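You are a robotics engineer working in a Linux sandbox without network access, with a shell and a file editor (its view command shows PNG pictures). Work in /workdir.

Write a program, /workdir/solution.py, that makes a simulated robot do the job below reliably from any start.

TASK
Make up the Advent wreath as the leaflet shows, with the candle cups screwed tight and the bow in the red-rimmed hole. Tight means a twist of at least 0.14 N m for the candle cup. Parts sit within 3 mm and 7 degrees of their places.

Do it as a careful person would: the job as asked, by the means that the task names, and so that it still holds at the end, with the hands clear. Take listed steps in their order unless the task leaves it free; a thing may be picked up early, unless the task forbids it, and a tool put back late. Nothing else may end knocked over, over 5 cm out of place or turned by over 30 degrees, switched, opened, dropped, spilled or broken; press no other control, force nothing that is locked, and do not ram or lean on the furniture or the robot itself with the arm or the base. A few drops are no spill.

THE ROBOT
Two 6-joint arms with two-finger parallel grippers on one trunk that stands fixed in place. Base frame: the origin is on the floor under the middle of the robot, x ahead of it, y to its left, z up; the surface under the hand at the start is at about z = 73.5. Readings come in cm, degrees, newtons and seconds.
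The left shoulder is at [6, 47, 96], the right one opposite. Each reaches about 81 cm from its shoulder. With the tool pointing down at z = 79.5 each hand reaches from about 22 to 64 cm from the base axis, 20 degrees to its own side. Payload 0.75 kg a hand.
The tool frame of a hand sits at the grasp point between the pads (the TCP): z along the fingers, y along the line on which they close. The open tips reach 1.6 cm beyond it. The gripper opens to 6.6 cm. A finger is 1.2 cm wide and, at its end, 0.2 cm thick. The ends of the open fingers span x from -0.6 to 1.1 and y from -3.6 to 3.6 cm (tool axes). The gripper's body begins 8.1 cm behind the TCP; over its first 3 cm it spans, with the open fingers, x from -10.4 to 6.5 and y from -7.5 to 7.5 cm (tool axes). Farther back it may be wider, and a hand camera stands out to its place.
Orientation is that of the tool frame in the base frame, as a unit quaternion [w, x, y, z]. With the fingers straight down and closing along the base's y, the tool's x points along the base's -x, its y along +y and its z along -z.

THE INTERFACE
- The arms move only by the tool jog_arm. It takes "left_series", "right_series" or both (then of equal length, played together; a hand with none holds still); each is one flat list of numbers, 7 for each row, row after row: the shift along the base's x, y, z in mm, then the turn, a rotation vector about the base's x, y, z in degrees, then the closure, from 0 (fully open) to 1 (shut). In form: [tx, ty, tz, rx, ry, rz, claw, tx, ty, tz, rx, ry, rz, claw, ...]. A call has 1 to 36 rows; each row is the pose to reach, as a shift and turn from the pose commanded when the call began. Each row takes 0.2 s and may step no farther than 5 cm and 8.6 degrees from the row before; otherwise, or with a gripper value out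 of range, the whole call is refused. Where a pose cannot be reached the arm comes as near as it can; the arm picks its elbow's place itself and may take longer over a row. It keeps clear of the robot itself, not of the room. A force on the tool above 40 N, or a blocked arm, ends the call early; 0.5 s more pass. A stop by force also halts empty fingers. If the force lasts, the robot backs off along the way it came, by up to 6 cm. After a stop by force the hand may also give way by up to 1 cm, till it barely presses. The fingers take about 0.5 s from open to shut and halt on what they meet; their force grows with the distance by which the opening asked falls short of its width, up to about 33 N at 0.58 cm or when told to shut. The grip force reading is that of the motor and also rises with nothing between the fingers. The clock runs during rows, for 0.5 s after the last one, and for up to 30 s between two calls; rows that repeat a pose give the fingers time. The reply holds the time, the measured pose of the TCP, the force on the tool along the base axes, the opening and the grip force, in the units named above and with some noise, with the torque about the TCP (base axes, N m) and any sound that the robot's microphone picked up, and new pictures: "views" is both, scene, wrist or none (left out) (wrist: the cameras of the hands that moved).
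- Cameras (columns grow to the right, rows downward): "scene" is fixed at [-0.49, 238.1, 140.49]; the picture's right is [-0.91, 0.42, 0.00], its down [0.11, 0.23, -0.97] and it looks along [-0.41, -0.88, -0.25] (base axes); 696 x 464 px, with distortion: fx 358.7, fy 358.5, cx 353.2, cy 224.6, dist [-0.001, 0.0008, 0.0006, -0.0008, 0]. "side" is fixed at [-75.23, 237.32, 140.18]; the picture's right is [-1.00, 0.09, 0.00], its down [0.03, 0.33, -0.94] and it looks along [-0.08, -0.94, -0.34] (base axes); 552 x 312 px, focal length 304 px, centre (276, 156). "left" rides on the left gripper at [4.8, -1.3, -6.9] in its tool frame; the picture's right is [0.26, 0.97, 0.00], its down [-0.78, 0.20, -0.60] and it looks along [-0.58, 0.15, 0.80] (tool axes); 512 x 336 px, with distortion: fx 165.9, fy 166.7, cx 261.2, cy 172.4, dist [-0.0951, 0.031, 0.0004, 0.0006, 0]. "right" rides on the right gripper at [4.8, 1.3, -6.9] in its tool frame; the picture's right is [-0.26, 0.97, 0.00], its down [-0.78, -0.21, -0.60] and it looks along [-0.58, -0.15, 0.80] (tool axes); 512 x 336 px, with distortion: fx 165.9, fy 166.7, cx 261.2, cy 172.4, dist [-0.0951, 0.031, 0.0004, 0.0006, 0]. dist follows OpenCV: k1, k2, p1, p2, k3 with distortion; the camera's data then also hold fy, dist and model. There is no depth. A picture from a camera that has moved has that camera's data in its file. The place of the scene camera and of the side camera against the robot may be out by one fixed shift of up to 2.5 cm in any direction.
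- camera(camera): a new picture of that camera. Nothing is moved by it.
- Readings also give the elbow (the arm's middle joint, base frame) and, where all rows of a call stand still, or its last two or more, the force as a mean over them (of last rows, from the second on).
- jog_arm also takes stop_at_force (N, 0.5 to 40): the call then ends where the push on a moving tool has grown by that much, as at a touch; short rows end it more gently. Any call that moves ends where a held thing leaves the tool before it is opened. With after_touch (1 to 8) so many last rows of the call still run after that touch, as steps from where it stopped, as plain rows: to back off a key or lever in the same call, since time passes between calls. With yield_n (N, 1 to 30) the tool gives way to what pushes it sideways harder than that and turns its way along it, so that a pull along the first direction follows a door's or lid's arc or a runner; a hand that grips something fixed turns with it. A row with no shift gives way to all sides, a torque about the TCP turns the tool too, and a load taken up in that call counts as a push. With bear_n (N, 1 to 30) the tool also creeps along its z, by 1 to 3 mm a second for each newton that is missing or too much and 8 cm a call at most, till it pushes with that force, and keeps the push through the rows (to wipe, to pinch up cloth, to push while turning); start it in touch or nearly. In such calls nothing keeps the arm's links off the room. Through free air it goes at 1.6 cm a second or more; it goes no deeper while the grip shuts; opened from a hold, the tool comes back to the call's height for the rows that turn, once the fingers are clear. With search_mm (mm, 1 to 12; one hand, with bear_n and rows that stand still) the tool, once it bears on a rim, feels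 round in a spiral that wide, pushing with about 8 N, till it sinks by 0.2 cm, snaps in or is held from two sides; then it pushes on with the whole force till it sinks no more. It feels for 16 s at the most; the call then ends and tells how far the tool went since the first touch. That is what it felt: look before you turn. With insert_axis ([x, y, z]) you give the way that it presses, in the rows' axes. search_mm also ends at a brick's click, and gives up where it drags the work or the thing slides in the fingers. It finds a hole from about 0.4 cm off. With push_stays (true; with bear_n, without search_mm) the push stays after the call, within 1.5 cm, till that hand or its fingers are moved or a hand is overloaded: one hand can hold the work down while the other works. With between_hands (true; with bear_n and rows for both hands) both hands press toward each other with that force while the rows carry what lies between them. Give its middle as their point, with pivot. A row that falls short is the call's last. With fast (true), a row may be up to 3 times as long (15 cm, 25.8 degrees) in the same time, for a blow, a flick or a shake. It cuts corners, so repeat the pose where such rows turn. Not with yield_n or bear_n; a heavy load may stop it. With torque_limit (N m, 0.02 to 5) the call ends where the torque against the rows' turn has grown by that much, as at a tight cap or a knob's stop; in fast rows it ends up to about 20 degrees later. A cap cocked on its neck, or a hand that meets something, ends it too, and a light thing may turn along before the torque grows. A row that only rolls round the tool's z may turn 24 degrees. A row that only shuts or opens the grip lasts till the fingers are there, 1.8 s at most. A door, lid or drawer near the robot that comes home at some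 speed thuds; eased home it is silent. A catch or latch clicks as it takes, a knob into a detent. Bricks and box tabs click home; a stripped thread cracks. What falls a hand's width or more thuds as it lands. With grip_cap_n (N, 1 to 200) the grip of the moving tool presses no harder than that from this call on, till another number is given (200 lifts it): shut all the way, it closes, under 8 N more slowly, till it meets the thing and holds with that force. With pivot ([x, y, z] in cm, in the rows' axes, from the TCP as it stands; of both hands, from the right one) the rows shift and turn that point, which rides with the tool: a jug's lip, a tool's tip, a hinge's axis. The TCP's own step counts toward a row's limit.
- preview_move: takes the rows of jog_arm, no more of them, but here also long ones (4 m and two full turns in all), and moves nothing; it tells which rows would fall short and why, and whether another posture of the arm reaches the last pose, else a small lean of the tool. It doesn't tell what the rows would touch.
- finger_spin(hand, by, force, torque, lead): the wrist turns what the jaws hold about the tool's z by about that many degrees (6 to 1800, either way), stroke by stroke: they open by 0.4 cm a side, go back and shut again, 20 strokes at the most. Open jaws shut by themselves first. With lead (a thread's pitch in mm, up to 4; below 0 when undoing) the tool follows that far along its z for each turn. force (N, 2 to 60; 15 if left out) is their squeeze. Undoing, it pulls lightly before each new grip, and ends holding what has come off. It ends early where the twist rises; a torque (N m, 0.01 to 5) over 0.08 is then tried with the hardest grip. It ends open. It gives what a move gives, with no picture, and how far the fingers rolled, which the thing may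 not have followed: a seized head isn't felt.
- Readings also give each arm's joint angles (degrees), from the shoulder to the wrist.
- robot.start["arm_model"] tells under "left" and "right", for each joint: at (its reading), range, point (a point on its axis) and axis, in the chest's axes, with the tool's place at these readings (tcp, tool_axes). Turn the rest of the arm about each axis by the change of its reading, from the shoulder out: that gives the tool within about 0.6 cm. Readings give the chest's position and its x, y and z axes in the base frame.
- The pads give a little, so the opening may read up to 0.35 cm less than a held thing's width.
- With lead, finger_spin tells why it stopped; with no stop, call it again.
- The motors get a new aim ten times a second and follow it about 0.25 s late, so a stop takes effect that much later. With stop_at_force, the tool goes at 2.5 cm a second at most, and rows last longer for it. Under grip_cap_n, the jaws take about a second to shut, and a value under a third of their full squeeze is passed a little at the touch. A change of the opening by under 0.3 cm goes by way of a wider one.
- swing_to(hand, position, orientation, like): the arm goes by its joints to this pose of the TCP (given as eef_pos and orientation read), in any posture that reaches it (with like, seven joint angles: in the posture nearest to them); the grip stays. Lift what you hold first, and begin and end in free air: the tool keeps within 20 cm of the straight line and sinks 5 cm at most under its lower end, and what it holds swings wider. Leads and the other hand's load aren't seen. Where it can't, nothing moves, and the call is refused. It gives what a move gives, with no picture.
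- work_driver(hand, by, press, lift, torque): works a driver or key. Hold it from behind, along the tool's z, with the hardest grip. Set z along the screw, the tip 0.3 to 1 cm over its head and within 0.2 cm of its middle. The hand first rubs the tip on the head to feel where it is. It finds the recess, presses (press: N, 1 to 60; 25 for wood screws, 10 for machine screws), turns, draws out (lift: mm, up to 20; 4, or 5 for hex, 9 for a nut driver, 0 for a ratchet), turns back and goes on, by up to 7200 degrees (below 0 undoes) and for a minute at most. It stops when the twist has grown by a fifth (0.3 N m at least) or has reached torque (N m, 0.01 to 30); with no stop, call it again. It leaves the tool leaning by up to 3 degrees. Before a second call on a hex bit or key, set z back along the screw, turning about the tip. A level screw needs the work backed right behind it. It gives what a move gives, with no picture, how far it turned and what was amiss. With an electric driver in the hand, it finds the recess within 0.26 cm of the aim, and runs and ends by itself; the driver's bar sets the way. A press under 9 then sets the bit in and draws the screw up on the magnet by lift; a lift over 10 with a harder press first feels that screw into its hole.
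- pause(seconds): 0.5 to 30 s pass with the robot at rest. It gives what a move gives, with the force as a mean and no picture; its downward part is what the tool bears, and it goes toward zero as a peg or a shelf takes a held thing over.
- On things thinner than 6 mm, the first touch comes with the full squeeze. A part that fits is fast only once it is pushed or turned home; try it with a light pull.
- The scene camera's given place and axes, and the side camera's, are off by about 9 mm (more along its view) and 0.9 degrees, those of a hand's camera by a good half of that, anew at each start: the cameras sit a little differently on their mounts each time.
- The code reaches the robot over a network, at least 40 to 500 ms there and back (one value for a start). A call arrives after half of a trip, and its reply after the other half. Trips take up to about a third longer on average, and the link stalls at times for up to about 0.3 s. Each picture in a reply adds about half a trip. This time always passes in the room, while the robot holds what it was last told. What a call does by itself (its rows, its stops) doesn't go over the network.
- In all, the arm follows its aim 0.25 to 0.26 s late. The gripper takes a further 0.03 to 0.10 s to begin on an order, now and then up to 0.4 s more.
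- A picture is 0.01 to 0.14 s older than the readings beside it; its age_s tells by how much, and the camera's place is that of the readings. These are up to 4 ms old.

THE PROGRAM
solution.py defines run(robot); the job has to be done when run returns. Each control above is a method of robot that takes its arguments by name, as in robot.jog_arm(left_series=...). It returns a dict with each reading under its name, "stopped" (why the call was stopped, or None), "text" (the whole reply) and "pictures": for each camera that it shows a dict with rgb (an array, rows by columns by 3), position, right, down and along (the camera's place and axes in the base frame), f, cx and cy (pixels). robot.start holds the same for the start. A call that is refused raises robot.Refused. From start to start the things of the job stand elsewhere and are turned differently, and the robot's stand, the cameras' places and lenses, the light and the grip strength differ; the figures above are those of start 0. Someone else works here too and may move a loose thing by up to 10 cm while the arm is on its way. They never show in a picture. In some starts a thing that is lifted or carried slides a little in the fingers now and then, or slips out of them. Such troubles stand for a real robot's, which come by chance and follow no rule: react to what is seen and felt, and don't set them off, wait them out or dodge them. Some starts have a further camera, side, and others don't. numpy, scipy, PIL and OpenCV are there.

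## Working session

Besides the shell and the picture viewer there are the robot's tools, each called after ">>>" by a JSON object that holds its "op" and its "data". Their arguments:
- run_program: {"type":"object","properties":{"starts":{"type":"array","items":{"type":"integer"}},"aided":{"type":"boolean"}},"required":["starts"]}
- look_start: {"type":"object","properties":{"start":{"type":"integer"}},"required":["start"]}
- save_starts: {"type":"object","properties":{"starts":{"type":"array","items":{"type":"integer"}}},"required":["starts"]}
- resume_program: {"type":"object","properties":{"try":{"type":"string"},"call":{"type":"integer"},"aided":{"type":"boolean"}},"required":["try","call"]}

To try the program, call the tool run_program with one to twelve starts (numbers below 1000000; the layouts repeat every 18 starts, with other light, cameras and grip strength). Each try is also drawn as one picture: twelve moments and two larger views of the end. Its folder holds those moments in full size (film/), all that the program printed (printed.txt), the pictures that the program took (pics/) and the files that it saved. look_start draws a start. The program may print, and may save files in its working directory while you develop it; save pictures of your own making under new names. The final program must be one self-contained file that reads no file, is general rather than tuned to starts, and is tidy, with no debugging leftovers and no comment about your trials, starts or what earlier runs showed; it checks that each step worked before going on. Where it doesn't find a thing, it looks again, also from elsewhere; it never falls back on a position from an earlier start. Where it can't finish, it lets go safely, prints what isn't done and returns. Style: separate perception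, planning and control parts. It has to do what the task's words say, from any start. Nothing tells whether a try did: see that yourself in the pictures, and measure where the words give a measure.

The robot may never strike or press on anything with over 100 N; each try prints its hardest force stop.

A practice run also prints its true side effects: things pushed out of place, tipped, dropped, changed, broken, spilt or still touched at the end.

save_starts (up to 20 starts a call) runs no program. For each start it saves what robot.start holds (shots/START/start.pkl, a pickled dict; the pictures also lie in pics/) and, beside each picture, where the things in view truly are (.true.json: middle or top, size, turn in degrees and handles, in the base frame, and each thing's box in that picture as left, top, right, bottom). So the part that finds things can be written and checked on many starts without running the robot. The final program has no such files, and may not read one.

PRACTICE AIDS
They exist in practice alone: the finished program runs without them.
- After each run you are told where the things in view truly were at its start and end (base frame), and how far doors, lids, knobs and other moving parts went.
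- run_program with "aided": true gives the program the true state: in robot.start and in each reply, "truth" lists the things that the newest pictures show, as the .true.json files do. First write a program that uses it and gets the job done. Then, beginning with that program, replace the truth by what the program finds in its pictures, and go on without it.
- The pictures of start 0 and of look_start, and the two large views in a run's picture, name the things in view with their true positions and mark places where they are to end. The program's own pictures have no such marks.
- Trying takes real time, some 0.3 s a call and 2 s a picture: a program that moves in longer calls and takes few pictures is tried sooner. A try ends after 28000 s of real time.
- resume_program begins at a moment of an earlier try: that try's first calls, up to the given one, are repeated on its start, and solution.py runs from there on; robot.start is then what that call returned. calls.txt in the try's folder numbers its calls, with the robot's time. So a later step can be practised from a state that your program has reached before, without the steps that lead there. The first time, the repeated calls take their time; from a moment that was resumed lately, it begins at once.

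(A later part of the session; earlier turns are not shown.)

View /workdir/view/s.png

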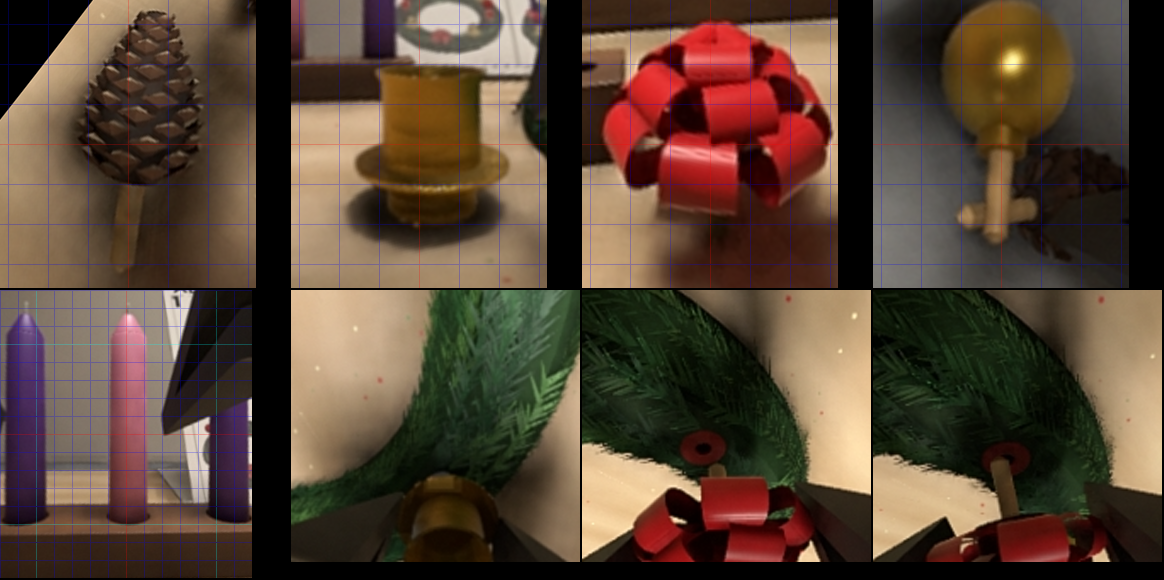

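```bash
cd /workdir; ls; ls src dev runs; wc -l src/* dev/*.py
```

```text
dev
pics
runs
shots
solution.py
src
start0
view
dev:
build.py
cache.py
cal1.py
cal2.py
cal3.py
cal4.py
cal5.py
e1.py
e2.py
e3.py
e4.py
e5.py
e6.py
fake.py
fr.py
kin.py
lib0.py
lst.py
mont.py
rec.py
rep.py
sheet.py
sol.py
t1.py
t2.py

runs:
002_start1
003_start0
004_start0
004_start1
004_start2
005_start2
006_start0
007_start0
008_start0
009_start0
010_start0
011_start0
012_start1
012_start10
012_start16
012_start17
012_start2
012_start4

src:
10_geometry.py
30_calibration.py
60_control.py
  212 src/10_geometry.py
  234 src/30_calibration.py
  158 src/60_control.py
    5 dev/build.py
   12 dev/cache.py
   59 dev/cal1.py
   42 dev/cal2.py
   48 dev/cal3.py
   37 dev/cal4.py
   16 dev/cal5.py
   33 dev/e1.py
   28 dev/e2.py
   40 dev/e3.py
   26 dev/e4.py
   46 dev/e5.py
   44 dev/e6.py
   12 dev/fake.py
   21 dev/fr.py
   24 dev/kin.py
   34 dev/lib0.py
    6 dev/lst.py
   15 dev/mont.py
   51 dev/rec.py
   28 dev/rep.py
   18 dev/sheet.py
  604 dev/sol.py
   14 dev/t1.py
   14 dev/t2.py
 1881 total
```

```bash
cd /workdir; cat src/10_geometry.py; cat src/30_calibration.py
```

```text
import itertools

import cv2
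import numpy as np
from scipy import ndimage, optimize
from scipy.spatial.transform import Rotation

# Lengths are in cm and angles in degrees throughout.

# ======================================================================
# Geometry
# ======================================================================

SIDES = ("left", "right")
UP = np.array([0.0, 0.0, 1.0])
RAD = np.pi / 180


def other(side):
    return "right" if side == "left" else "left"


def norm(v):
    return np.linalg.norm(v, axis=-1)


def unit(v):
    v = np.asarray(v, float)
    return v / np.maximum(norm(v), 1e-12)[..., None]


def turn(vector):
    """Rotation matrix of a rotation vector."""
    return cv2.Rodrigues(np.asarray(vector, float) * RAD)[0]


def turn_vector(matrix):
    return Rotation.from_matrix(matrix).as_rotvec() / RAD


def angle_between(a, b):
    return np.arccos(np.clip(np.sum(unit(a) * unit(b), axis=-1), -1, 1)) / RAD


def heading(azimuth):
    angle = np.asarray(azimuth, float) * RAD
    return np.stack([np.cos(angle), np.sin(angle), np.zeros_like(angle)], axis=-1)


def azimuth_of(v):
    return np.arctan2(v[..., 1], v[..., 0]) / RAD


def wrap(angle):
    return (angle + 180) % 360 - 180


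def skew(v):
    return np.array([[0, -v[2], v[1]], [v[2], 0, -v[0]], [-v[1], v[0], 0]])


def about(axis, angle):
    """Rotation matrices about the x, y or z axis (0, 1, 2) for any number of angles."""
    angle = np.asarray(angle, float) * RAD
    i, j = (axis + 1) % 3, (axis + 2) % 3
    matrix = np.zeros(angle.shape + (3, 3))
    matrix[..., axis, axis] = 1
    matrix[..., i, i] = matrix[..., j, j] = np.cos(angle)
    matrix[..., j, i] = np.sin(angle)
    matrix[..., i, j] = -matrix[..., j, i]
    return matrix


def about_y(angle):
    return about(1, angle)


def about_z(angle):
    return about(2, angle)


def tool_axes(azimuth, lean=0.0):
    """Fingers down, leaning towards the azimuth; the camera sits behind them and looks that way."""
    return about_z(azimuth) @ about_y(180 - lean)


def basis(axis):
    """Two unit vectors square to an axis and to each other."""
    helper = UP if abs(axis[2]) < 0.9 else np.array([1.0, 0, 0])
    first = unit(np.cross(helper, axis))
    return first, np.cross(axis, first)


class Kinematics:
    """One arm: base yaw, shoulder, elbow and a spherical wrist."""

    MOVING = [0, 1, 3, 4, 5, 6]
    UPPER = np.array([5.955, 0.0, 30.0])
    FORE = 30.0
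    HAND = 19.975

    def __init__(self, start, side):
        model = start["arm_model"][side]
        self.shoulder = np.round(np.add(start["chest position"], model["point"][1]), 1)
        self.sense = np.sign(model["axis"][0][2])
        self.limits = np.array(model["range"], float)[self.MOVING]

    def chain(self, q):
        """Tool place and axes, and a point and the axis of each joint."""
        base = about_z(self.sense * q[0])
        upper = base @ about_y(q[1])
        fore = upper @ about_y(q[2])
        rolled = fore @ about_z(self.sense * q[3])
        pitched = rolled @ about_y(q[4])
        axes = pitched @ about_z(self.sense * q[5])
        elbow = self.shoulder + upper @ self.UPPER
        wrist = elbow + fore[:, 2] * self.FORE
        points = np.array([self.shoulder, self.shoulder, elbow, wrist, wrist, wrist])
        spins = np.array([self.sense * UP, base[:, 1], base[:, 1], self.sense * fore[:, 2],
                          rolled[:, 1], self.sense * axes[:, 2]])
        return wrist + axes[:, 2] * self.HAND, axes, points, spins

    def forward(self, q):
        return self.chain(q)[:2]

    def solutions(self, places, axes):
        """Elbow-up joint angles for many poses, with the wrist bent either way; NaN out of reach."""
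        reach = places - axes[..., 2] * self.HAND - self.shoulder
        out, span, upper = np.hypot(reach[..., 0], reach[..., 1]), norm(reach), norm(self.UPPER)
        cosine = (span ** 2 - upper ** 2 - self.FORE ** 2) / (2 * upper * self.FORE)
        bend = np.arccos(np.where(np.abs(cosine) <= 1, cosine, np.nan))
        crook = np.arctan2(self.UPPER[0], self.UPPER[2])
        lead = np.arctan2(self.FORE * np.sin(bend), upper + self.FORE * cosine)
        yaw = azimuth_of(reach)
        shoulder = (np.arctan2(out, reach[..., 2]) - lead - crook) / RAD
        elbow = (bend + crook) / RAD
        m = np.swapaxes(about_z(yaw) @ about_y(shoulder + elbow), -1, -2) @ axes
        pitch = np.arccos(np.clip(m[..., 2, 2], -1, 1)) / RAD
        roll = self.sense * np.arctan2(m[..., 1, 2], m[..., 0, 2]) / RAD
        spin = self.sense * np.arctan2(m[..., 2, 1], -m[..., 2, 0]) / RAD
        return np.array([np.stack([self.sense * yaw, shoulder, elbow, wrap(roll + half), sign * pitch,
                                   wrap(spin + half)], axis=-1) for half, sign in ((0, 1), (180, -1))])

    def inverse(self, place, axes, near=None):
        """The joint angles nearest to given ones, else those with the least forearm roll; None out of reach."""
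        both = self.solutions(np.asarray(place, float), axes)
        if np.isnan(both).any():
            return None
        if near is None:
            return both[np.argmin(np.abs(both[:, 3]) + 1e3 * ~self.allows(both))]
        steps = wrap(both - near)
        return near + steps[np.argmin(norm(steps))]

    def allows(self, q, margin=4.0):
        return np.all((q > self.limits[:, 0] + margin) & (q < self.limits[:, 1] - margin), axis=-1)

    def load(self, q):
        """Rough torque (N m) of the arm's own weight on the shoulder and the elbow."""
        _, axes, points, spins = self.chain(q)
        elbow, wrist = points[2], points[3]
        weights = np.array([8.0, 7.2, 6.6])
        centres = np.array([0.3 * self.shoulder + 0.7 * elbow, 0.38 * elbow + 0.62 * wrist,
                            wrist + 9 * axes[:, 2]])
        outward = np.cross(spins[1], UP)
        return np.array([weights @ ((centres - self.shoulder) @ outward),
                         weights[1:] @ ((centres[1:] - elbow) @ outward)]) / 100


class View:
    """A hand camera's picture together with the joint readings it was taken at."""

    def __init__(self, picture, side, joints, gap):
        self.rgb, self.side, self.joints, self.gap = picture["rgb"], side, joints, gap
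        self.focal = np.array([picture["f"], picture.get("fy", picture["f"])])
        self.centre = np.array([picture["cx"], picture["cy"]])
        self.dist = np.array(picture.get("dist", np.zeros(5)), float)
        self.height, self.width = self.rgb.shape[:2]
        self.place = np.array(picture["position"], float)
        self.axes = Rotation.from_matrix(
            np.array([picture["right"], picture["down"], picture["along"]]).T).as_matrix()
        self.tool = None

    def project(self, points):
        """Pixels of points; those behind the camera land far outside the picture."""
        local = (np.asarray(points, float) - self.place) @ self.axes
        flat = local[..., :2] / np.maximum(local[..., 2:], 1e-3)
        x, y = flat[..., 0], flat[..., 1]
        k1, k2, p1, p2, k3 = self.dist
        r2 = np.minimum(x * x + y * y, 1e3)
        scale = 1 + r2 * (k1 + r2 * (k2 + r2 * k3))
        bent = np.stack([x * scale + 2 * p1 * x * y + p2 * (r2 + 2 * x * x),
                         y * scale + 2 * p2 * x * y + p1 * (r2 + 2 * y * y)], axis=-1)
        return bent * self.focal + self.centre

    def flatten(self, pixels):
        """Undistorted coordinates on the plane one unit ahead of the camera."""
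        matrix = np.array([[self.focal[0], 0, self.centre[0]], [0, self.focal[1], self.centre[1]], [0, 0, 1]])
        pixels = np.asarray(pixels, float)
        flat = cv2.undistortPointsIter(pixels.reshape(-1, 1, 2), matrix, self.dist, None, None, (3, 30, 1e-6))
        return flat.reshape(pixels.shape)

    def rays(self, pixels):
        flat = self.flatten(pixels)
        return unit(np.concatenate([flat, np.ones_like(flat[..., :1])], axis=-1)) @ self.axes.T

    def on_level(self, pixels, z):
        rays = self.rays(pixels)
        return self.place + rays * ((z - self.place[2]) / np.minimum(rays[..., 2:], -1e-3))

    def inside(self, pixels, margin=0):
        x, y = pixels[..., 0], pixels[..., 1]
        return (x >= margin) & (x <= self.width - 1 - margin) & (y >= margin) & (y <= self.height - 1 - margin)


# ======================================================================
# Perception: the wreath, and the arms' true geometry measured against it
# ======================================================================

RING = 12.0
# Each site of the wreath: its bearing from the back as the leaflet draws it, and its mark.
SITES = [(180, "red"), (135, "stud"), (112, "hole"), (90, "hole"), (68, "hole"), (45, "stud"), (12, "hole"),
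         (-12, "hole"), (-45, "stud"), (-68, "hole"), (-90, "hole"), (-112, "hole"), (-135, "stud")]
BEARINGS = np.array([bearing for bearing, _ in SITES], float)


def green_mask(rgb):
    r, g, b = np.moveaxis(rgb.astype(np.float32), -1, 0)
    return (g > 1.1 * r + 2) & (g > 1.05 * b)


def find_marks(view):
    """Rims and washers: bright patches enclosed by green. Returns (pixel, kind) pairs."""
    image = view.rgb.astype(np.float32)
    labels, _ = ndimage.label(~ndimage.binary_closing(green_mask(view.rgb)))
    marks = []
    for index, box in enumerate(ndimage.find_objects(labels), 1):
        rows, columns = box
        if min(rows.start, columns.start) < 3 or rows.stop > view.height - 3 or columns.stop > view.width - 3:
            continue
        box = np.s_[rows.start - 2:rows.stop + 2, columns.start - 2:columns.stop + 2]
        patch, blob = image[box], labels[box] == index
        if not 14 <= blob.sum() <= 2500:
            continue
        pixels = patch[blob]
        bright = pixels[pixels[:, 0] >= np.percentile(pixels[:, 0], 80)].mean(axis=0)
        if bright[0] < 90:
            continue
        kind = "red" if bright[0] > 1.6 * bright[1] else "hole" if bright[0] > 1.18 * bright[2] else "stud"
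        level = patch[..., 0] - (0.5 * patch[..., 1] if kind == "red" else 0)
        fine = cv2.resize(level * ndimage.binary_dilation(blob), None, fx=4, fy=4, interpolation=cv2.INTER_CUBIC)
        points = np.argwhere(fine > 0.6 * np.percentile(level[blob], 85))[:, ::-1]
        if len(points) < 50:
            continue
        outline = (cv2.convexHull(points.astype(np.int32))[:, 0] + 0.5) / 4 - 0.5
        marks.append((outline + [box[1].start, box[0].start], kind))
    return marks


def mark_centre(view, outline):
    """The pixel of a level disc's true centre, and the disc's widths along its two axes."""
    flat = view.on_level(outline, view.place[2] - 10)[:, :2] - view.place[:2]
    moments = cv2.moments(flat.astype(np.float32))
    area = max(moments["m00"], 1e-9)
    centre = np.array([moments["m10"], moments["m01"]]) / area
    spread = np.linalg.eigvalsh([[moments["mu20"], moments["mu11"]], [moments["mu11"], moments["mu02"]]]) / area
    return view.project(view.place + np.append(centre, -10)), 4 * np.sqrt(np.maximum(spread, 0)) / 10


class Calibration:
    """Joint zero errors, camera mounts and the wreath's pose, fitted to the marks seen so far."""

    WREATH = slice(0, 4)
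    PER_ARM = 14
    ARM_SPREAD = np.r_[2, 2, 2, 5, 2, 2, 0.1, 0.2, [0.5] * 3, [0.5] * 3]
    JOINT_NOISE = 0.1
    PIXEL_NOISE = 0.2

    def __init__(self, kinematics, table_z):
        self.kinematics = kinematics
        self.mounts = {}
        self.sightings = []
        self.found = False
        self.prior = np.zeros(4 + 2 * self.PER_ARM)
        self.prior[2] = table_z + 4.0
        self.spread = np.r_[50, 50, 1.0, 90, self.ARM_SPREAD, self.ARM_SPREAD]
        self.values = self.prior.copy()
        self.information = np.diag(self.spread ** -2.0)

    def first(self, side):
        return 4 + self.PER_ARM * SIDES.index(side)

    def joint_error(self, side, q):
        """What the true joint angles have more than the readings."""
        own = self.values[self.first(side):]
        error = own[:6].copy()
        error[1:3] += own[6:8] * self.kinematics[side].load(q)
        return error

    def mount(self, side):
        own = self.values[self.first(side):]
        place, axes = self.mounts[side]
        return place + own[8:11], turn(own[11:14]) @ axes

    def sites(self):
        x, y, z, yaw = self.values[self.WREATH]
        return np.array([x, y, z]) + RING * np.array([heading(bearing + yaw) for bearing in BEARINGS])

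    def locate(self, view, slack=0.0):
        """Give a view the camera's and the tool's true pose."""
        q = view.joints + self.joint_error(view.side, view.joints) + slack
        view.tool = place, axes = self.kinematics[view.side].forward(q)
        offset, tilt = self.mount(view.side)
        view.place, view.axes = place + axes @ offset, axes @ tilt
        return view

    def adopt(self, view):
        """Take the nominal mount from the first view of a hand and sharpen the joint readings of each."""
        arm = self.kinematics[view.side]
        place, axes = arm.forward(view.joints)
        offset, tilt = self.mounts.setdefault(view.side, (axes.T @ (view.place - place), axes.T @ view.axes))
        axes = view.axes @ tilt.T
        sharper = arm.inverse(view.place - axes @ offset, axes, view.joints)
        if sharper is not None and np.abs(sharper - view.joints).max() < 0.15:
            view.joints = (view.joints + sharper) / 2
        return self.locate(view)

    def linearise(self, view, points):
        """Flat picture coordinates of points and their change with joints, own parameters and the points."""
        arm = self.kinematics[view.side]
        _, axes, pivots, spins = arm.chain(view.joints + self.joint_error(view.side, view.joints))
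        self.locate(view)
        local = (points - view.place) @ view.axes
        flat = local[:, :2] / local[:, 2:]
        by_local = np.concatenate([np.tile(np.eye(2), (len(points), 1, 1)), -flat[:, :, None]], axis=2)
        by_point = by_local / local[:, 2, None, None] @ view.axes.T
        by_joint = -by_point @ np.cross(spins, points[:, None] - pivots).transpose(0, 2, 1) * RAD
        by_tilt = by_point @ np.array([skew(v) for v in points - view.place]) @ axes * RAD
        by_own = np.concatenate([by_joint, by_joint[..., 1:3] * arm.load(view.joints), -by_point @ axes, by_tilt], 2)
        return flat, by_joint, by_own, by_point

    def equations(self, view, indices, seen):
        """Residuals in pixels of one view's marks, their Jacobian and that by the joints alone."""
        sites = self.sites()[indices]
        flat, by_joint, by_own, by_point = self.linearise(view, sites)
        jacobian = np.zeros((len(indices), 2, len(self.values)))
        jacobian[..., :3] = by_point
        jacobian[..., 3] = np.einsum("nij,nj->ni", by_point, np.cross(UP, sites - self.values[:3])) * RAD
        jacobian[..., self.first(view.side):self.first(view.side) + self.PER_ARM] = by_own
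        focal = view.focal[0]
        return (focal * (seen - flat).ravel(), focal * jacobian.reshape(-1, len(self.values)),
                focal * by_joint.reshape(-1, 6))

    def weigh(self, residual, by_joint):
        """Weights that allow for each view's own small joint slack and for stray marks."""
        noise = np.full(len(residual), self.PIXEL_NOISE)
        shared = self.JOINT_NOISE ** 2 * by_joint @ by_joint.T
        for _ in range(3):
            weight = np.linalg.inv(np.diag(noise ** 2) + shared)
            left = noise ** 2 * (weight @ residual)
            noise = self.PIXEL_NOISE * np.sqrt(1 + (left / (2 * self.PIXEL_NOISE)) ** 2)
        return weight

    def solve(self, rounds=2):
        for step in range(rounds):
            information = np.diag(self.spread ** -2.0)
            pull = information @ (self.prior - self.values)
            for view, indices, seen in self.sightings:
                residual, jacobian, by_joint = self.equations(view, indices, seen)
                settled = step >= rounds - 2
                weight = self.weigh(residual * settled, by_joint)
                if settled:
                    weight /= max(1.0, residual @ weight @ residual / (4 * len(residual)))
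                information += jacobian.T @ weight @ jacobian
                pull += jacobian.T @ weight @ residual
            self.values += np.linalg.solve(information, pull)
            self.information = information

    def recognise(self, view, pixels, kinds):
        """Match marks to sites by their pattern alone. Returns site index -> mark index."""
        flat = view.flatten(pixels)
        level = view.on_level(pixels, self.values[2])[:, :2] @ [1, 1j]
        ring = RING * np.exp(1j * BEARINGS * RAD)
        alike = np.array([[kind == mark or {kind, mark} == {"stud", "hole"} for _, mark in SITES] for kind in kinds])
        same = np.array([[kind == mark for _, mark in SITES] for kind in kinds])
        guesses = []
        for a, b in itertools.combinations(range(len(level)), 2):
            if abs(level[a] - level[b]) < 8:
                continue
            for i, j in itertools.product(np.flatnonzero(same[a]), np.flatnonzero(same[b])):
                gain = (level[a] - level[b]) / (ring[i] - ring[j]) if i != j else 0
                centre = level[a] - gain * ring[i]
                if not 0.8 < abs(gain) < 1.25:
                    continue
                if self.found and (abs(wrap(np.angle(gain) / RAD - self.values[3])) > 15
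                                   or abs(centre - self.values[:2] @ [1, 1j]) > 8):
                    continue
                apart = np.abs(level[:, None] - centre - gain * ring) + 9 * ~alike + 0.8 * ~same
                guesses.append((np.minimum(apart.min(axis=1), 2).sum(), apart))
        model = np.c_[ring.real, ring.imag, np.zeros(len(ring))]
        best = {}
        for _, apart in sorted(guesses, key=lambda guess: guess[0])[:12]:
            pairs = {site: mark for mark, site in enumerate(apart.argmin(axis=1))
                     if apart[mark, site] < 2 and apart[:, site].argmin() == mark}
            while len(pairs) >= max(6, len(best) + 1):
                points, seen = model[list(pairs)], flat[list(pairs.values())]
                _, spin, shift = cv2.solvePnP(points, seen, np.eye(3), None, flags=cv2.SOLVEPNP_SQPNP)
                error = norm(cv2.projectPoints(points, spin, shift, np.eye(3), None)[0][:, 0] - seen) * view.focal[0]
                if error.max() < 1.0:
                    best = pairs
                    break
                pairs.pop(list(pairs)[error.argmax()])
        return best

    def observe(self, view, bare=range(len(SITES))):
        """Use the marks in a view; bare lists the sites that nothing covers yet. Returns how many were used."""
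        pixels, kinds = [], []
        for outline, kind in find_marks(view):
            pixel, widths = mark_centre(view, outline)
            widths = widths * (view.place[2] - self.values[2])
            if 0.9 < widths[0] and widths[1] < min(2.9, 1.2 * widths[0] + 0.1):
                pixels.append(pixel)
                kinds.append(kind)
        if not pixels:
            return 0
        pixels = np.array(pixels)
        trained = sum(seen.side == view.side for seen, _, _ in self.sightings) >= 5
        if trained:
            apart = norm(view.on_level(pixels, self.values[2])[:, None] - self.sites())
            pairs = {site: apart[:, site].argmin() for site in bare if apart[:, site].min() < 0.9}
        else:
            pairs = self.recognise(view, pixels, kinds) if len(pixels) >= 6 else {}
        if not pairs:
            return 0
        indices, pixels = list(pairs), pixels[list(pairs.values())]
        if not self.found:
            level = view.on_level(pixels, self.values[2])[:, :2] @ [1, 1j]
            ring = RING * np.exp(1j * BEARINGS[indices] * RAD)
            yaw = np.angle(np.vdot(ring - ring.mean(), level - level.mean()))
            centre = level.mean() - ring.mean() * np.exp(1j * yaw)
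            self.values[[0, 1, 3]] = self.prior[[0, 1, 3]] = centre.real, centre.imag, yaw / RAD
            self.found = True
        self.sightings.append((view, indices, view.flatten(pixels)))
        self.solve(2 if trained else 5)
        residual, _, by_joint = self.equations(*self.sightings[-1])
        self.locate(view, self.JOINT_NOISE ** 2 * by_joint.T @ self.weigh(residual, by_joint) @ residual)
        return len(indices)
```

```bash
cd /workdir; cat src/60_control.py; cat dev/rec.py; cat dev/build.py; cat dev/cache.py; cat dev/e6.py
```

```text
# ======================================================================
# Control: moving the arms in true coordinates
# ======================================================================

OPEN = 6.6


class Arms:
    """Turns true joint paths into rows, allowing for zero errors, sag and the joints' dead band."""

    SAG = np.array([0.17, 0.15])
    DEAD_BAND = np.array([0.27, 0.12, 0.38, 0.12, 0.12, 0.25])
    LOADED_BAND = 0.085
    ROWS = 24

    def __init__(self, robot, kinematics, calibration):
        self.robot, self.kinematics, self.calibration = robot, kinematics, calibration
        self.reply = robot.start
        self.aim = {side: self.reading(side) - self.sag(side, self.reading(side)) for side in SIDES}
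        self.claw = dict.fromkeys(SIDES, 0.0)

    def reading(self, side):
        """Joint readings, sharpened by the finer reading of the tool's place."""
        q = np.array(self.reply[side + "_joint angles"], float)[Kinematics.MOVING]
        place, _, pivots, spins = self.kinematics[side].chain(q)
        jacobian = np.cross(spins, place - pivots).T * RAD
        miss = np.array(self.reply[side + "_eef_pos"]) - place
        return q + jacobian.T @ np.linalg.solve(jacobian @ jacobian.T + 0.1 * np.eye(3), miss)

    def joints(self, side):
        q = self.reading(side)
        return q + self.calibration.joint_error(side, q)

    def pose(self, side):
        return self.kinematics[side].forward(self.joints(side))

    def gap(self, side):
        return self.reply[side + "_finger_gap"]

    def force(self, side):
        return np.array(self.reply[side + "_wrist_force"])

    def sag(self, side, q):
        return np.r_[0, self.SAG * self.kinematics[side].load(q), 0, 0, 0]

    def dead_band(self, side, q):
        return self.DEAD_BAND + np.r_[0, self.LOADED_BAND * abs(self.kinematics[side].load(q)[0]), 0, 0, 0, 0]

    def resync(self, side):
        """Bring the idea of the commanded joints within the dead band of where the arm rests."""
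        q = self.reading(side)
        rest, room = q - self.sag(side, q), self.dead_band(side, q) + 0.1
        self.aim[side] = np.clip(self.aim[side], rest - room, rest + room)

    def views(self, reply=None):
        pictures = (reply or self.reply)["pictures"]
        return {side: self.calibration.adopt(View(pictures[side], side, self.reading(side), self.gap(side)))
                for side in SIDES if side in pictures}

    def look(self, side):
        return self.views(self.robot.camera(camera=side))[side]

    def commands(self, side, path):
        """Commanded joints that bring the true joints along a path."""
        q = self.reading(side)
        play = self.aim[side] - q + self.sag(side, q)
        commands = []
        for true in path:
            wanted = true - self.calibration.joint_error(side, true)
            step = wanted - q
            share = np.clip(np.abs(step) / 0.08, 0, 1)
            play = play + share * (np.sign(step) * self.dead_band(side, wanted) - play)
            q = wanted
            commands.append(q - self.sag(side, q) + play)
        return commands

    def subdivide(self, side, commands, pace):
        """Add commands in between so that no row is longer than the pace allows."""
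        forward = self.kinematics[side].forward
        dense, previous = [], self.aim[side]
        for q in commands:
            fine = np.linspace(previous, q, 2 + int(np.abs(q - previous).max() / 2))
            poses = [forward(point) for point in fine]
            cost = np.cumsum([0] + [max(norm(b[0] - a[0]) / 4.5, norm(turn_vector(b[1] @ a[1].T)) / 7.8,
                                        np.abs(fine[1] - fine[0]).max() / 10) / pace
                                    for a, b in zip(poses, poses[1:])]) + 1e-6 * np.arange(len(fine))
            shares = np.interp(np.linspace(0, cost[-1], 1 + int(np.ceil(cost[-1])))[1:], cost,
                               np.linspace(0, 1, len(fine)))
            dense += [previous + share * (q - previous) for share in shares]
            previous = q
        return dense

    def follow(self, side, path, pace=1.0, settle=1, picture=False, learn=0.7, **options):
        """Run a true joint path; in free air, learn from where it ends. Returns False if it was stopped."""
        forward = self.kinematics[side].forward
        commands = self.subdivide(side, self.commands(side, path), pace)
        commands += commands[-1:] * settle
        for first in range(0, len(commands), self.ROWS):
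            chunk = commands[first:first + self.ROWS]
            origin, axes = forward(self.aim[side])
            series = [float(value) for place, turned in map(forward, chunk)
                      for value in (*(10 * (place - origin)), *turn_vector(turned @ axes.T), self.claw[side])]
            if picture and first + self.ROWS >= len(commands):
                options["views"] = "wrist"
            self.reply = self.robot.jog_arm(**{side + "_series": series}, **options)
            self.aim[side] = chunk[-1]
            if self.reply["stopped"]:
                self.resync(side)
                return False
        self.aim[side] = self.aim[side] - learn * np.clip(path[-1] - self.joints(side), -1.5, 1.5)
        return True

    def line(self, side, place, axes=None, step=1.5):
        """True joint path along a straight line from the present pose, or None if it leaves the reach."""
        origin, start = self.pose(side)
        spin = np.zeros(3) if axes is None else turn_vector(axes @ start.T)
        count = int(np.ceil(max(norm(place - origin) / step, norm(spin) / 6, 1e-3)))
        path, previous = [], self.joints(side)
        for share in np.arange(1, count + 1) / count:
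            previous = self.kinematics[side].inverse(origin + share * (place - origin), turn(share * spin) @ start,
                                                     previous)
            if previous is None:
                return None
            path.append(previous)
        return path

    def settle_on(self, side, place, axes, back=0.6 * UP, tolerance=0.06, tries=4, **options):
        """Come to a pose exactly, with a run-up that leaves every joint ready to go on the same way."""
        goal = self.kinematics[side].inverse(place, axes, self.joints(side))
        travel = goal - self.kinematics[side].inverse(place + back, axes, goal)
        travel = np.copysign(np.maximum(np.abs(travel), 0.4), travel)
        for _ in range(tries):
            self.follow(side, [goal - share * travel for share in (1, 1, 0.6, 0.3, 0)], learn=0.85, **options)
            miss = self.pose(side)[0] - place
            if norm(miss[:2]) < tolerance and abs(miss[2]) < 2 * tolerance:
                break
        return miss

    def nudge(self, side, shift=(0, 0, 0), spin=(0, 0, 0), rows=1, hold=0, **options):
        """Plain rows from the commanded pose, for work in contact."""
        shift, spin = np.asarray(shift, float), np.asarray(spin, float)
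        shares = np.minimum(np.arange(1, rows + hold + 1) / rows, 1)
        series = [float(value) for share in shares for value in (*(10 * share * shift), *(share * spin),
                                                                  self.claw[side])]
        place, axes = self.kinematics[side].forward(self.aim[side])
        aim = self.kinematics[side].inverse(place + shift, turn(spin) @ axes, self.aim[side])
        if aim is not None:
            self.aim[side] = aim
        self.reply = self.robot.jog_arm(**{side + "_series": series}, **options)
        if self.reply["stopped"] or "bear_n" in options:
            self.resync(side)
        return self.reply

    def set_gap(self, side, gap, hold=1, **options):
        self.claw[side] = float(np.clip(1 - gap / OPEN, 0, 1))
        return self.nudge(side, hold=hold, **options)

import pickle as _pk, traceback as _tb
np.set_printoptions(precision=2,suppress=True,linewidth=200)
_LOG=open('dev.log','w')
def log(*a): print(*a,file=_LOG,flush=True)
class Rec:
    def __init__(s,robot):
        s._r=robot; s.start=robot.start; s.Refused=robot.Refused; s.log=[('start',{},robot.start)]
    def __getattr__(s,n):
        f=getattr(s._r,n)
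        def g(**kw):
            r=f(**kw); s.log.append((n,kw,r)); return r
        return g
    def dump(s): _pk.dump(s.log,open('log.pkl','wb'))
def brief(r,side):
    skip=('left_','right_','chest','time','left joints','right joints')
    return f"t={r.get('time')} stop={r['stopped']} F={r.get(side+'_wrist_force')} T={r.get(side+'_wrist_torque')} gap={r.get(side+'_finger_gap')} gf={r.get(side+'_grasp_force')} | "+' / '.join(l for l in r['text'].split('\n') if not l.startswith(skip))[:400]
def setup(robot,start=None):
    start=start or robot.start
    kin={s:Kinematics(start,s) for s in SIDES}; cal=Calibration(kin,73.5); arms=Arms(robot,kin,cal)
    return kin,cal,arms
def goto(arms,s,p,R,**kw):
    q=arms.kinematics[s].inverse(np.array(p,float),R)
    if q is None: log('UNREACH',p); q=arms.joints(s)
    return arms.follow(s,[q],**kw)
def slide(arms,s,p,R=None,**kw):
    return arms.follow(s,arms.line(s,np.array(p,float),R),**kw)
def home(arms,s):
    sg=1 if s=='left' else -1
    goto(arms,s,[28,sg*36,102],tool_axes(0))
def calibrate(cal,arms):
    for v in arms.views().values(): cal.observe(v)
    c=cal.values[:3].copy()
    for s,sg in (('left',1),('right',-1)):
        home(arms,other(s)); arms.claw[s]=0.6
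        for dx,dy,z,yaw,lean,roll in ((-5,8,98,0,0,0),(-5,8,96,-110,0,0),(-7,3,93,45,0,0),(-10,4,90,-30,20,0),(-2,-1,92,-50,28,0),(-6,14,94,0,0,-25),(-12,14,95,0,0,18)):
            goto(arms,s,[c[0]+dx,c[1]+sg*dy,z],about_z(sg*yaw)@turn([sg*roll,0,0])@tool_axes(0,lean),picture=True,settle=2)
            log(s,cal.observe(arms.views()[s]))
    home(arms,'right')
    log('cal',cal.values[:4],cal.values[4:].reshape(2,-1),[round(np.abs(cal.equations(*s)[0]).max(),1) for s in cal.sightings])
def run(robot):
    robot=Rec(robot)
    try: exp(robot)
    except Exception: log(_tb.format_exc()); print(_tb.format_exc()[-200:])
    finally: robot.dump()
def truth(r,name,near):
    t=[x for x in r.get('truth',{}).get('things',[]) if name in x['name']] if isinstance(r.get('truth'),dict) else [x for x in r.get('truth') or [] if name in x['name']]
    if not t: return None
    x=min(t,key=lambda x:norm(np.array(x['centre'])-near)); return {k:v for k,v in x.items() if k not in('name','size','box','foot_top_z')}
def fine(arms,s,p,R,tag='',**kw):
    n=len(arms.robot.log); m=arms.settle_on(s,np.array(p,float),R,**kw); log('  fine',tag,len(arms.robot.log)-n,m*10)
import sys,glob
src=''.join(open(f).read() for f in sorted(glob.glob('/workdir/src/*.py')))
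extra=''.join(open('/workdir/dev/'+f).read() for f in sys.argv[1:])
open('/workdir/dev/sol.py','w').write(src)
open('/workdir/solution.py','w').write(src+('\n'+extra if extra else ''))
from rep import *
import os
def load(run,upto=17):
    f=f'/tmp/w/{run}.pkl'
    if not os.path.exists(f):
        L,kin,cal,arms,V=replay(run,upto=upto)
        for v in V: v.reply=None
        pickle.dump((kin,cal,V),open(f,'wb'))
    kin,cal,V=pickle.load(open(f,'rb'))
    T=pickle.load(open(f'/workdir/runs/{run}/truth.pkl','rb')) if os.path.exists(f'/workdir/runs/{run}/truth.pkl') else None
    return kin,cal,V,T
RUNS=['012_start%d'%k for k in (1,2,4,10,16,17)]
def vantage(arms,s,target,direction,dist,sweet=14):
    kin=arms.kinematics[s]; off,_=arms.calibration.mount(s)
    az,ln=np.meshgrid(np.arange(-180,180,10.),np.arange(-60,61,5.)); R=(about_z(az)@about_y(180-ln)).reshape(-1,3,3)
    ray=R@np.array([-np.sin(sweet*RAD),0,np.cos(sweet*RAD)])
    P=np.array(target)-ray*dist-R@off
    Q=kin.solutions(P,R)[0]; ok=kin.allows(Q,8)&(Q[:,2]>30)&(Q[:,4]>15)&(np.abs(Q[:,3])<80)
    pts=np.array([[0,3.6,1.6],[0,-3.6,1.6],[-10.4,0,-11.6],[6.5,0,-7],[0,7.5,-7.3],[0,-7.5,-7.3],[0,0,-20]])
    W=P[:,None]+np.einsum('nij,kj->nki',R,pts); yc=arms.calibration.values[1]
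    ok&=(W[...,2]>82.5).all(1)&~((W[...,0]<21)&(W[...,2]<94)).any(1)
    ok&=~((W[...,0]>52)&(np.abs(W[...,1]-yc)<22)&(W[...,2]<107)).any(1)
    ok&=~((np.abs(W[...,0]-53.6)<10)&(np.abs(W[...,1]-yc-29)<18)&(W[...,2]<92)).any(1)
    cost=angle_between(ray,direction)+0.08*np.abs(Q-arms.joints(s)).max(1); cost[~ok]=1e9
    i=np.nanargmin(cost)
    return (P[i],R[i]) if cost[i]<1e8 else None
def visit(arms,s,target,direction,dist):
    pose=vantage(arms,s,target,direction,dist)
    if pose is None: log('no vantage',target); return
    p,R=pose; kin=arms.kinematics[s]; p0,R0=arms.pose(s)
    path=[]
    for pp,RR in ((p0,R0),(p,R)):
        for z in (97,95,93,91):
            q=kin.inverse(np.array([*pp[:2],max(z,pp[2])]),RR)
            if q is not None: path.append(q); break
    ok=arms.follow(s,path+[kin.solutions(p,R)[0]],settle=2,picture=True)
    log('view',len(arms.robot.log)-1,s,np.array(target),p,arms.joints(s),ok,arms.pose(s)[0]-p)
def exp(robot):
    kin,cal,arms=setup(robot); calibrate(cal,arms); c=cal.values[:3].copy()
    T=robot.start['truth']; T=T['things'] if isinstance(T,dict) else T
    for s,sg in (('right',-1),('left',1)):
        arms.claw[s]=1.0 if s=='right' else 0
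        for x,dy in ((28,22),(28,42),(44,46),(44,26),(58,28),(60,46),(70,34))[:7 if s=='right' else 6]:
            visit(arms,s,[x,c[1]+sg*dy,75],[0,0,-1],26)
        arms.claw[s]=0
        mine=[t for t in T if t['centre'][1]*sg>c[1]*sg]
        for t in (mine if s=='right' else [t for t in mine if 'cup' in t['name']][:2]):
            p=np.array(t['centre']); a=azimuth_of(p-kin[s].shoulder)
            for d in (50,-50): visit(arms,s,p,heading(a+d)*0.55-UP,18)
        if s=='left':
            goto(arms,s,[34,25,100],tool_axes(0))
            for az in (0,): goto(arms,s,[36,c[1]+6,96],tool_axes(-10,35),picture=True,settle=2); log('leaflet',len(robot.log)-1)
        goto(arms,s,[36,sg*25,104],tool_axes(-sg*130,0),picture=True,settle=2); log('back',len(robot.log)-1)
        goto(arms,s,[34,sg*50,104],tool_axes(-sg*130,0),picture=True,settle=2); log('back',len(robot.log)-1)
        home(arms,s)
    _pk.dump(T,open('truth.pkl','wb'))
```

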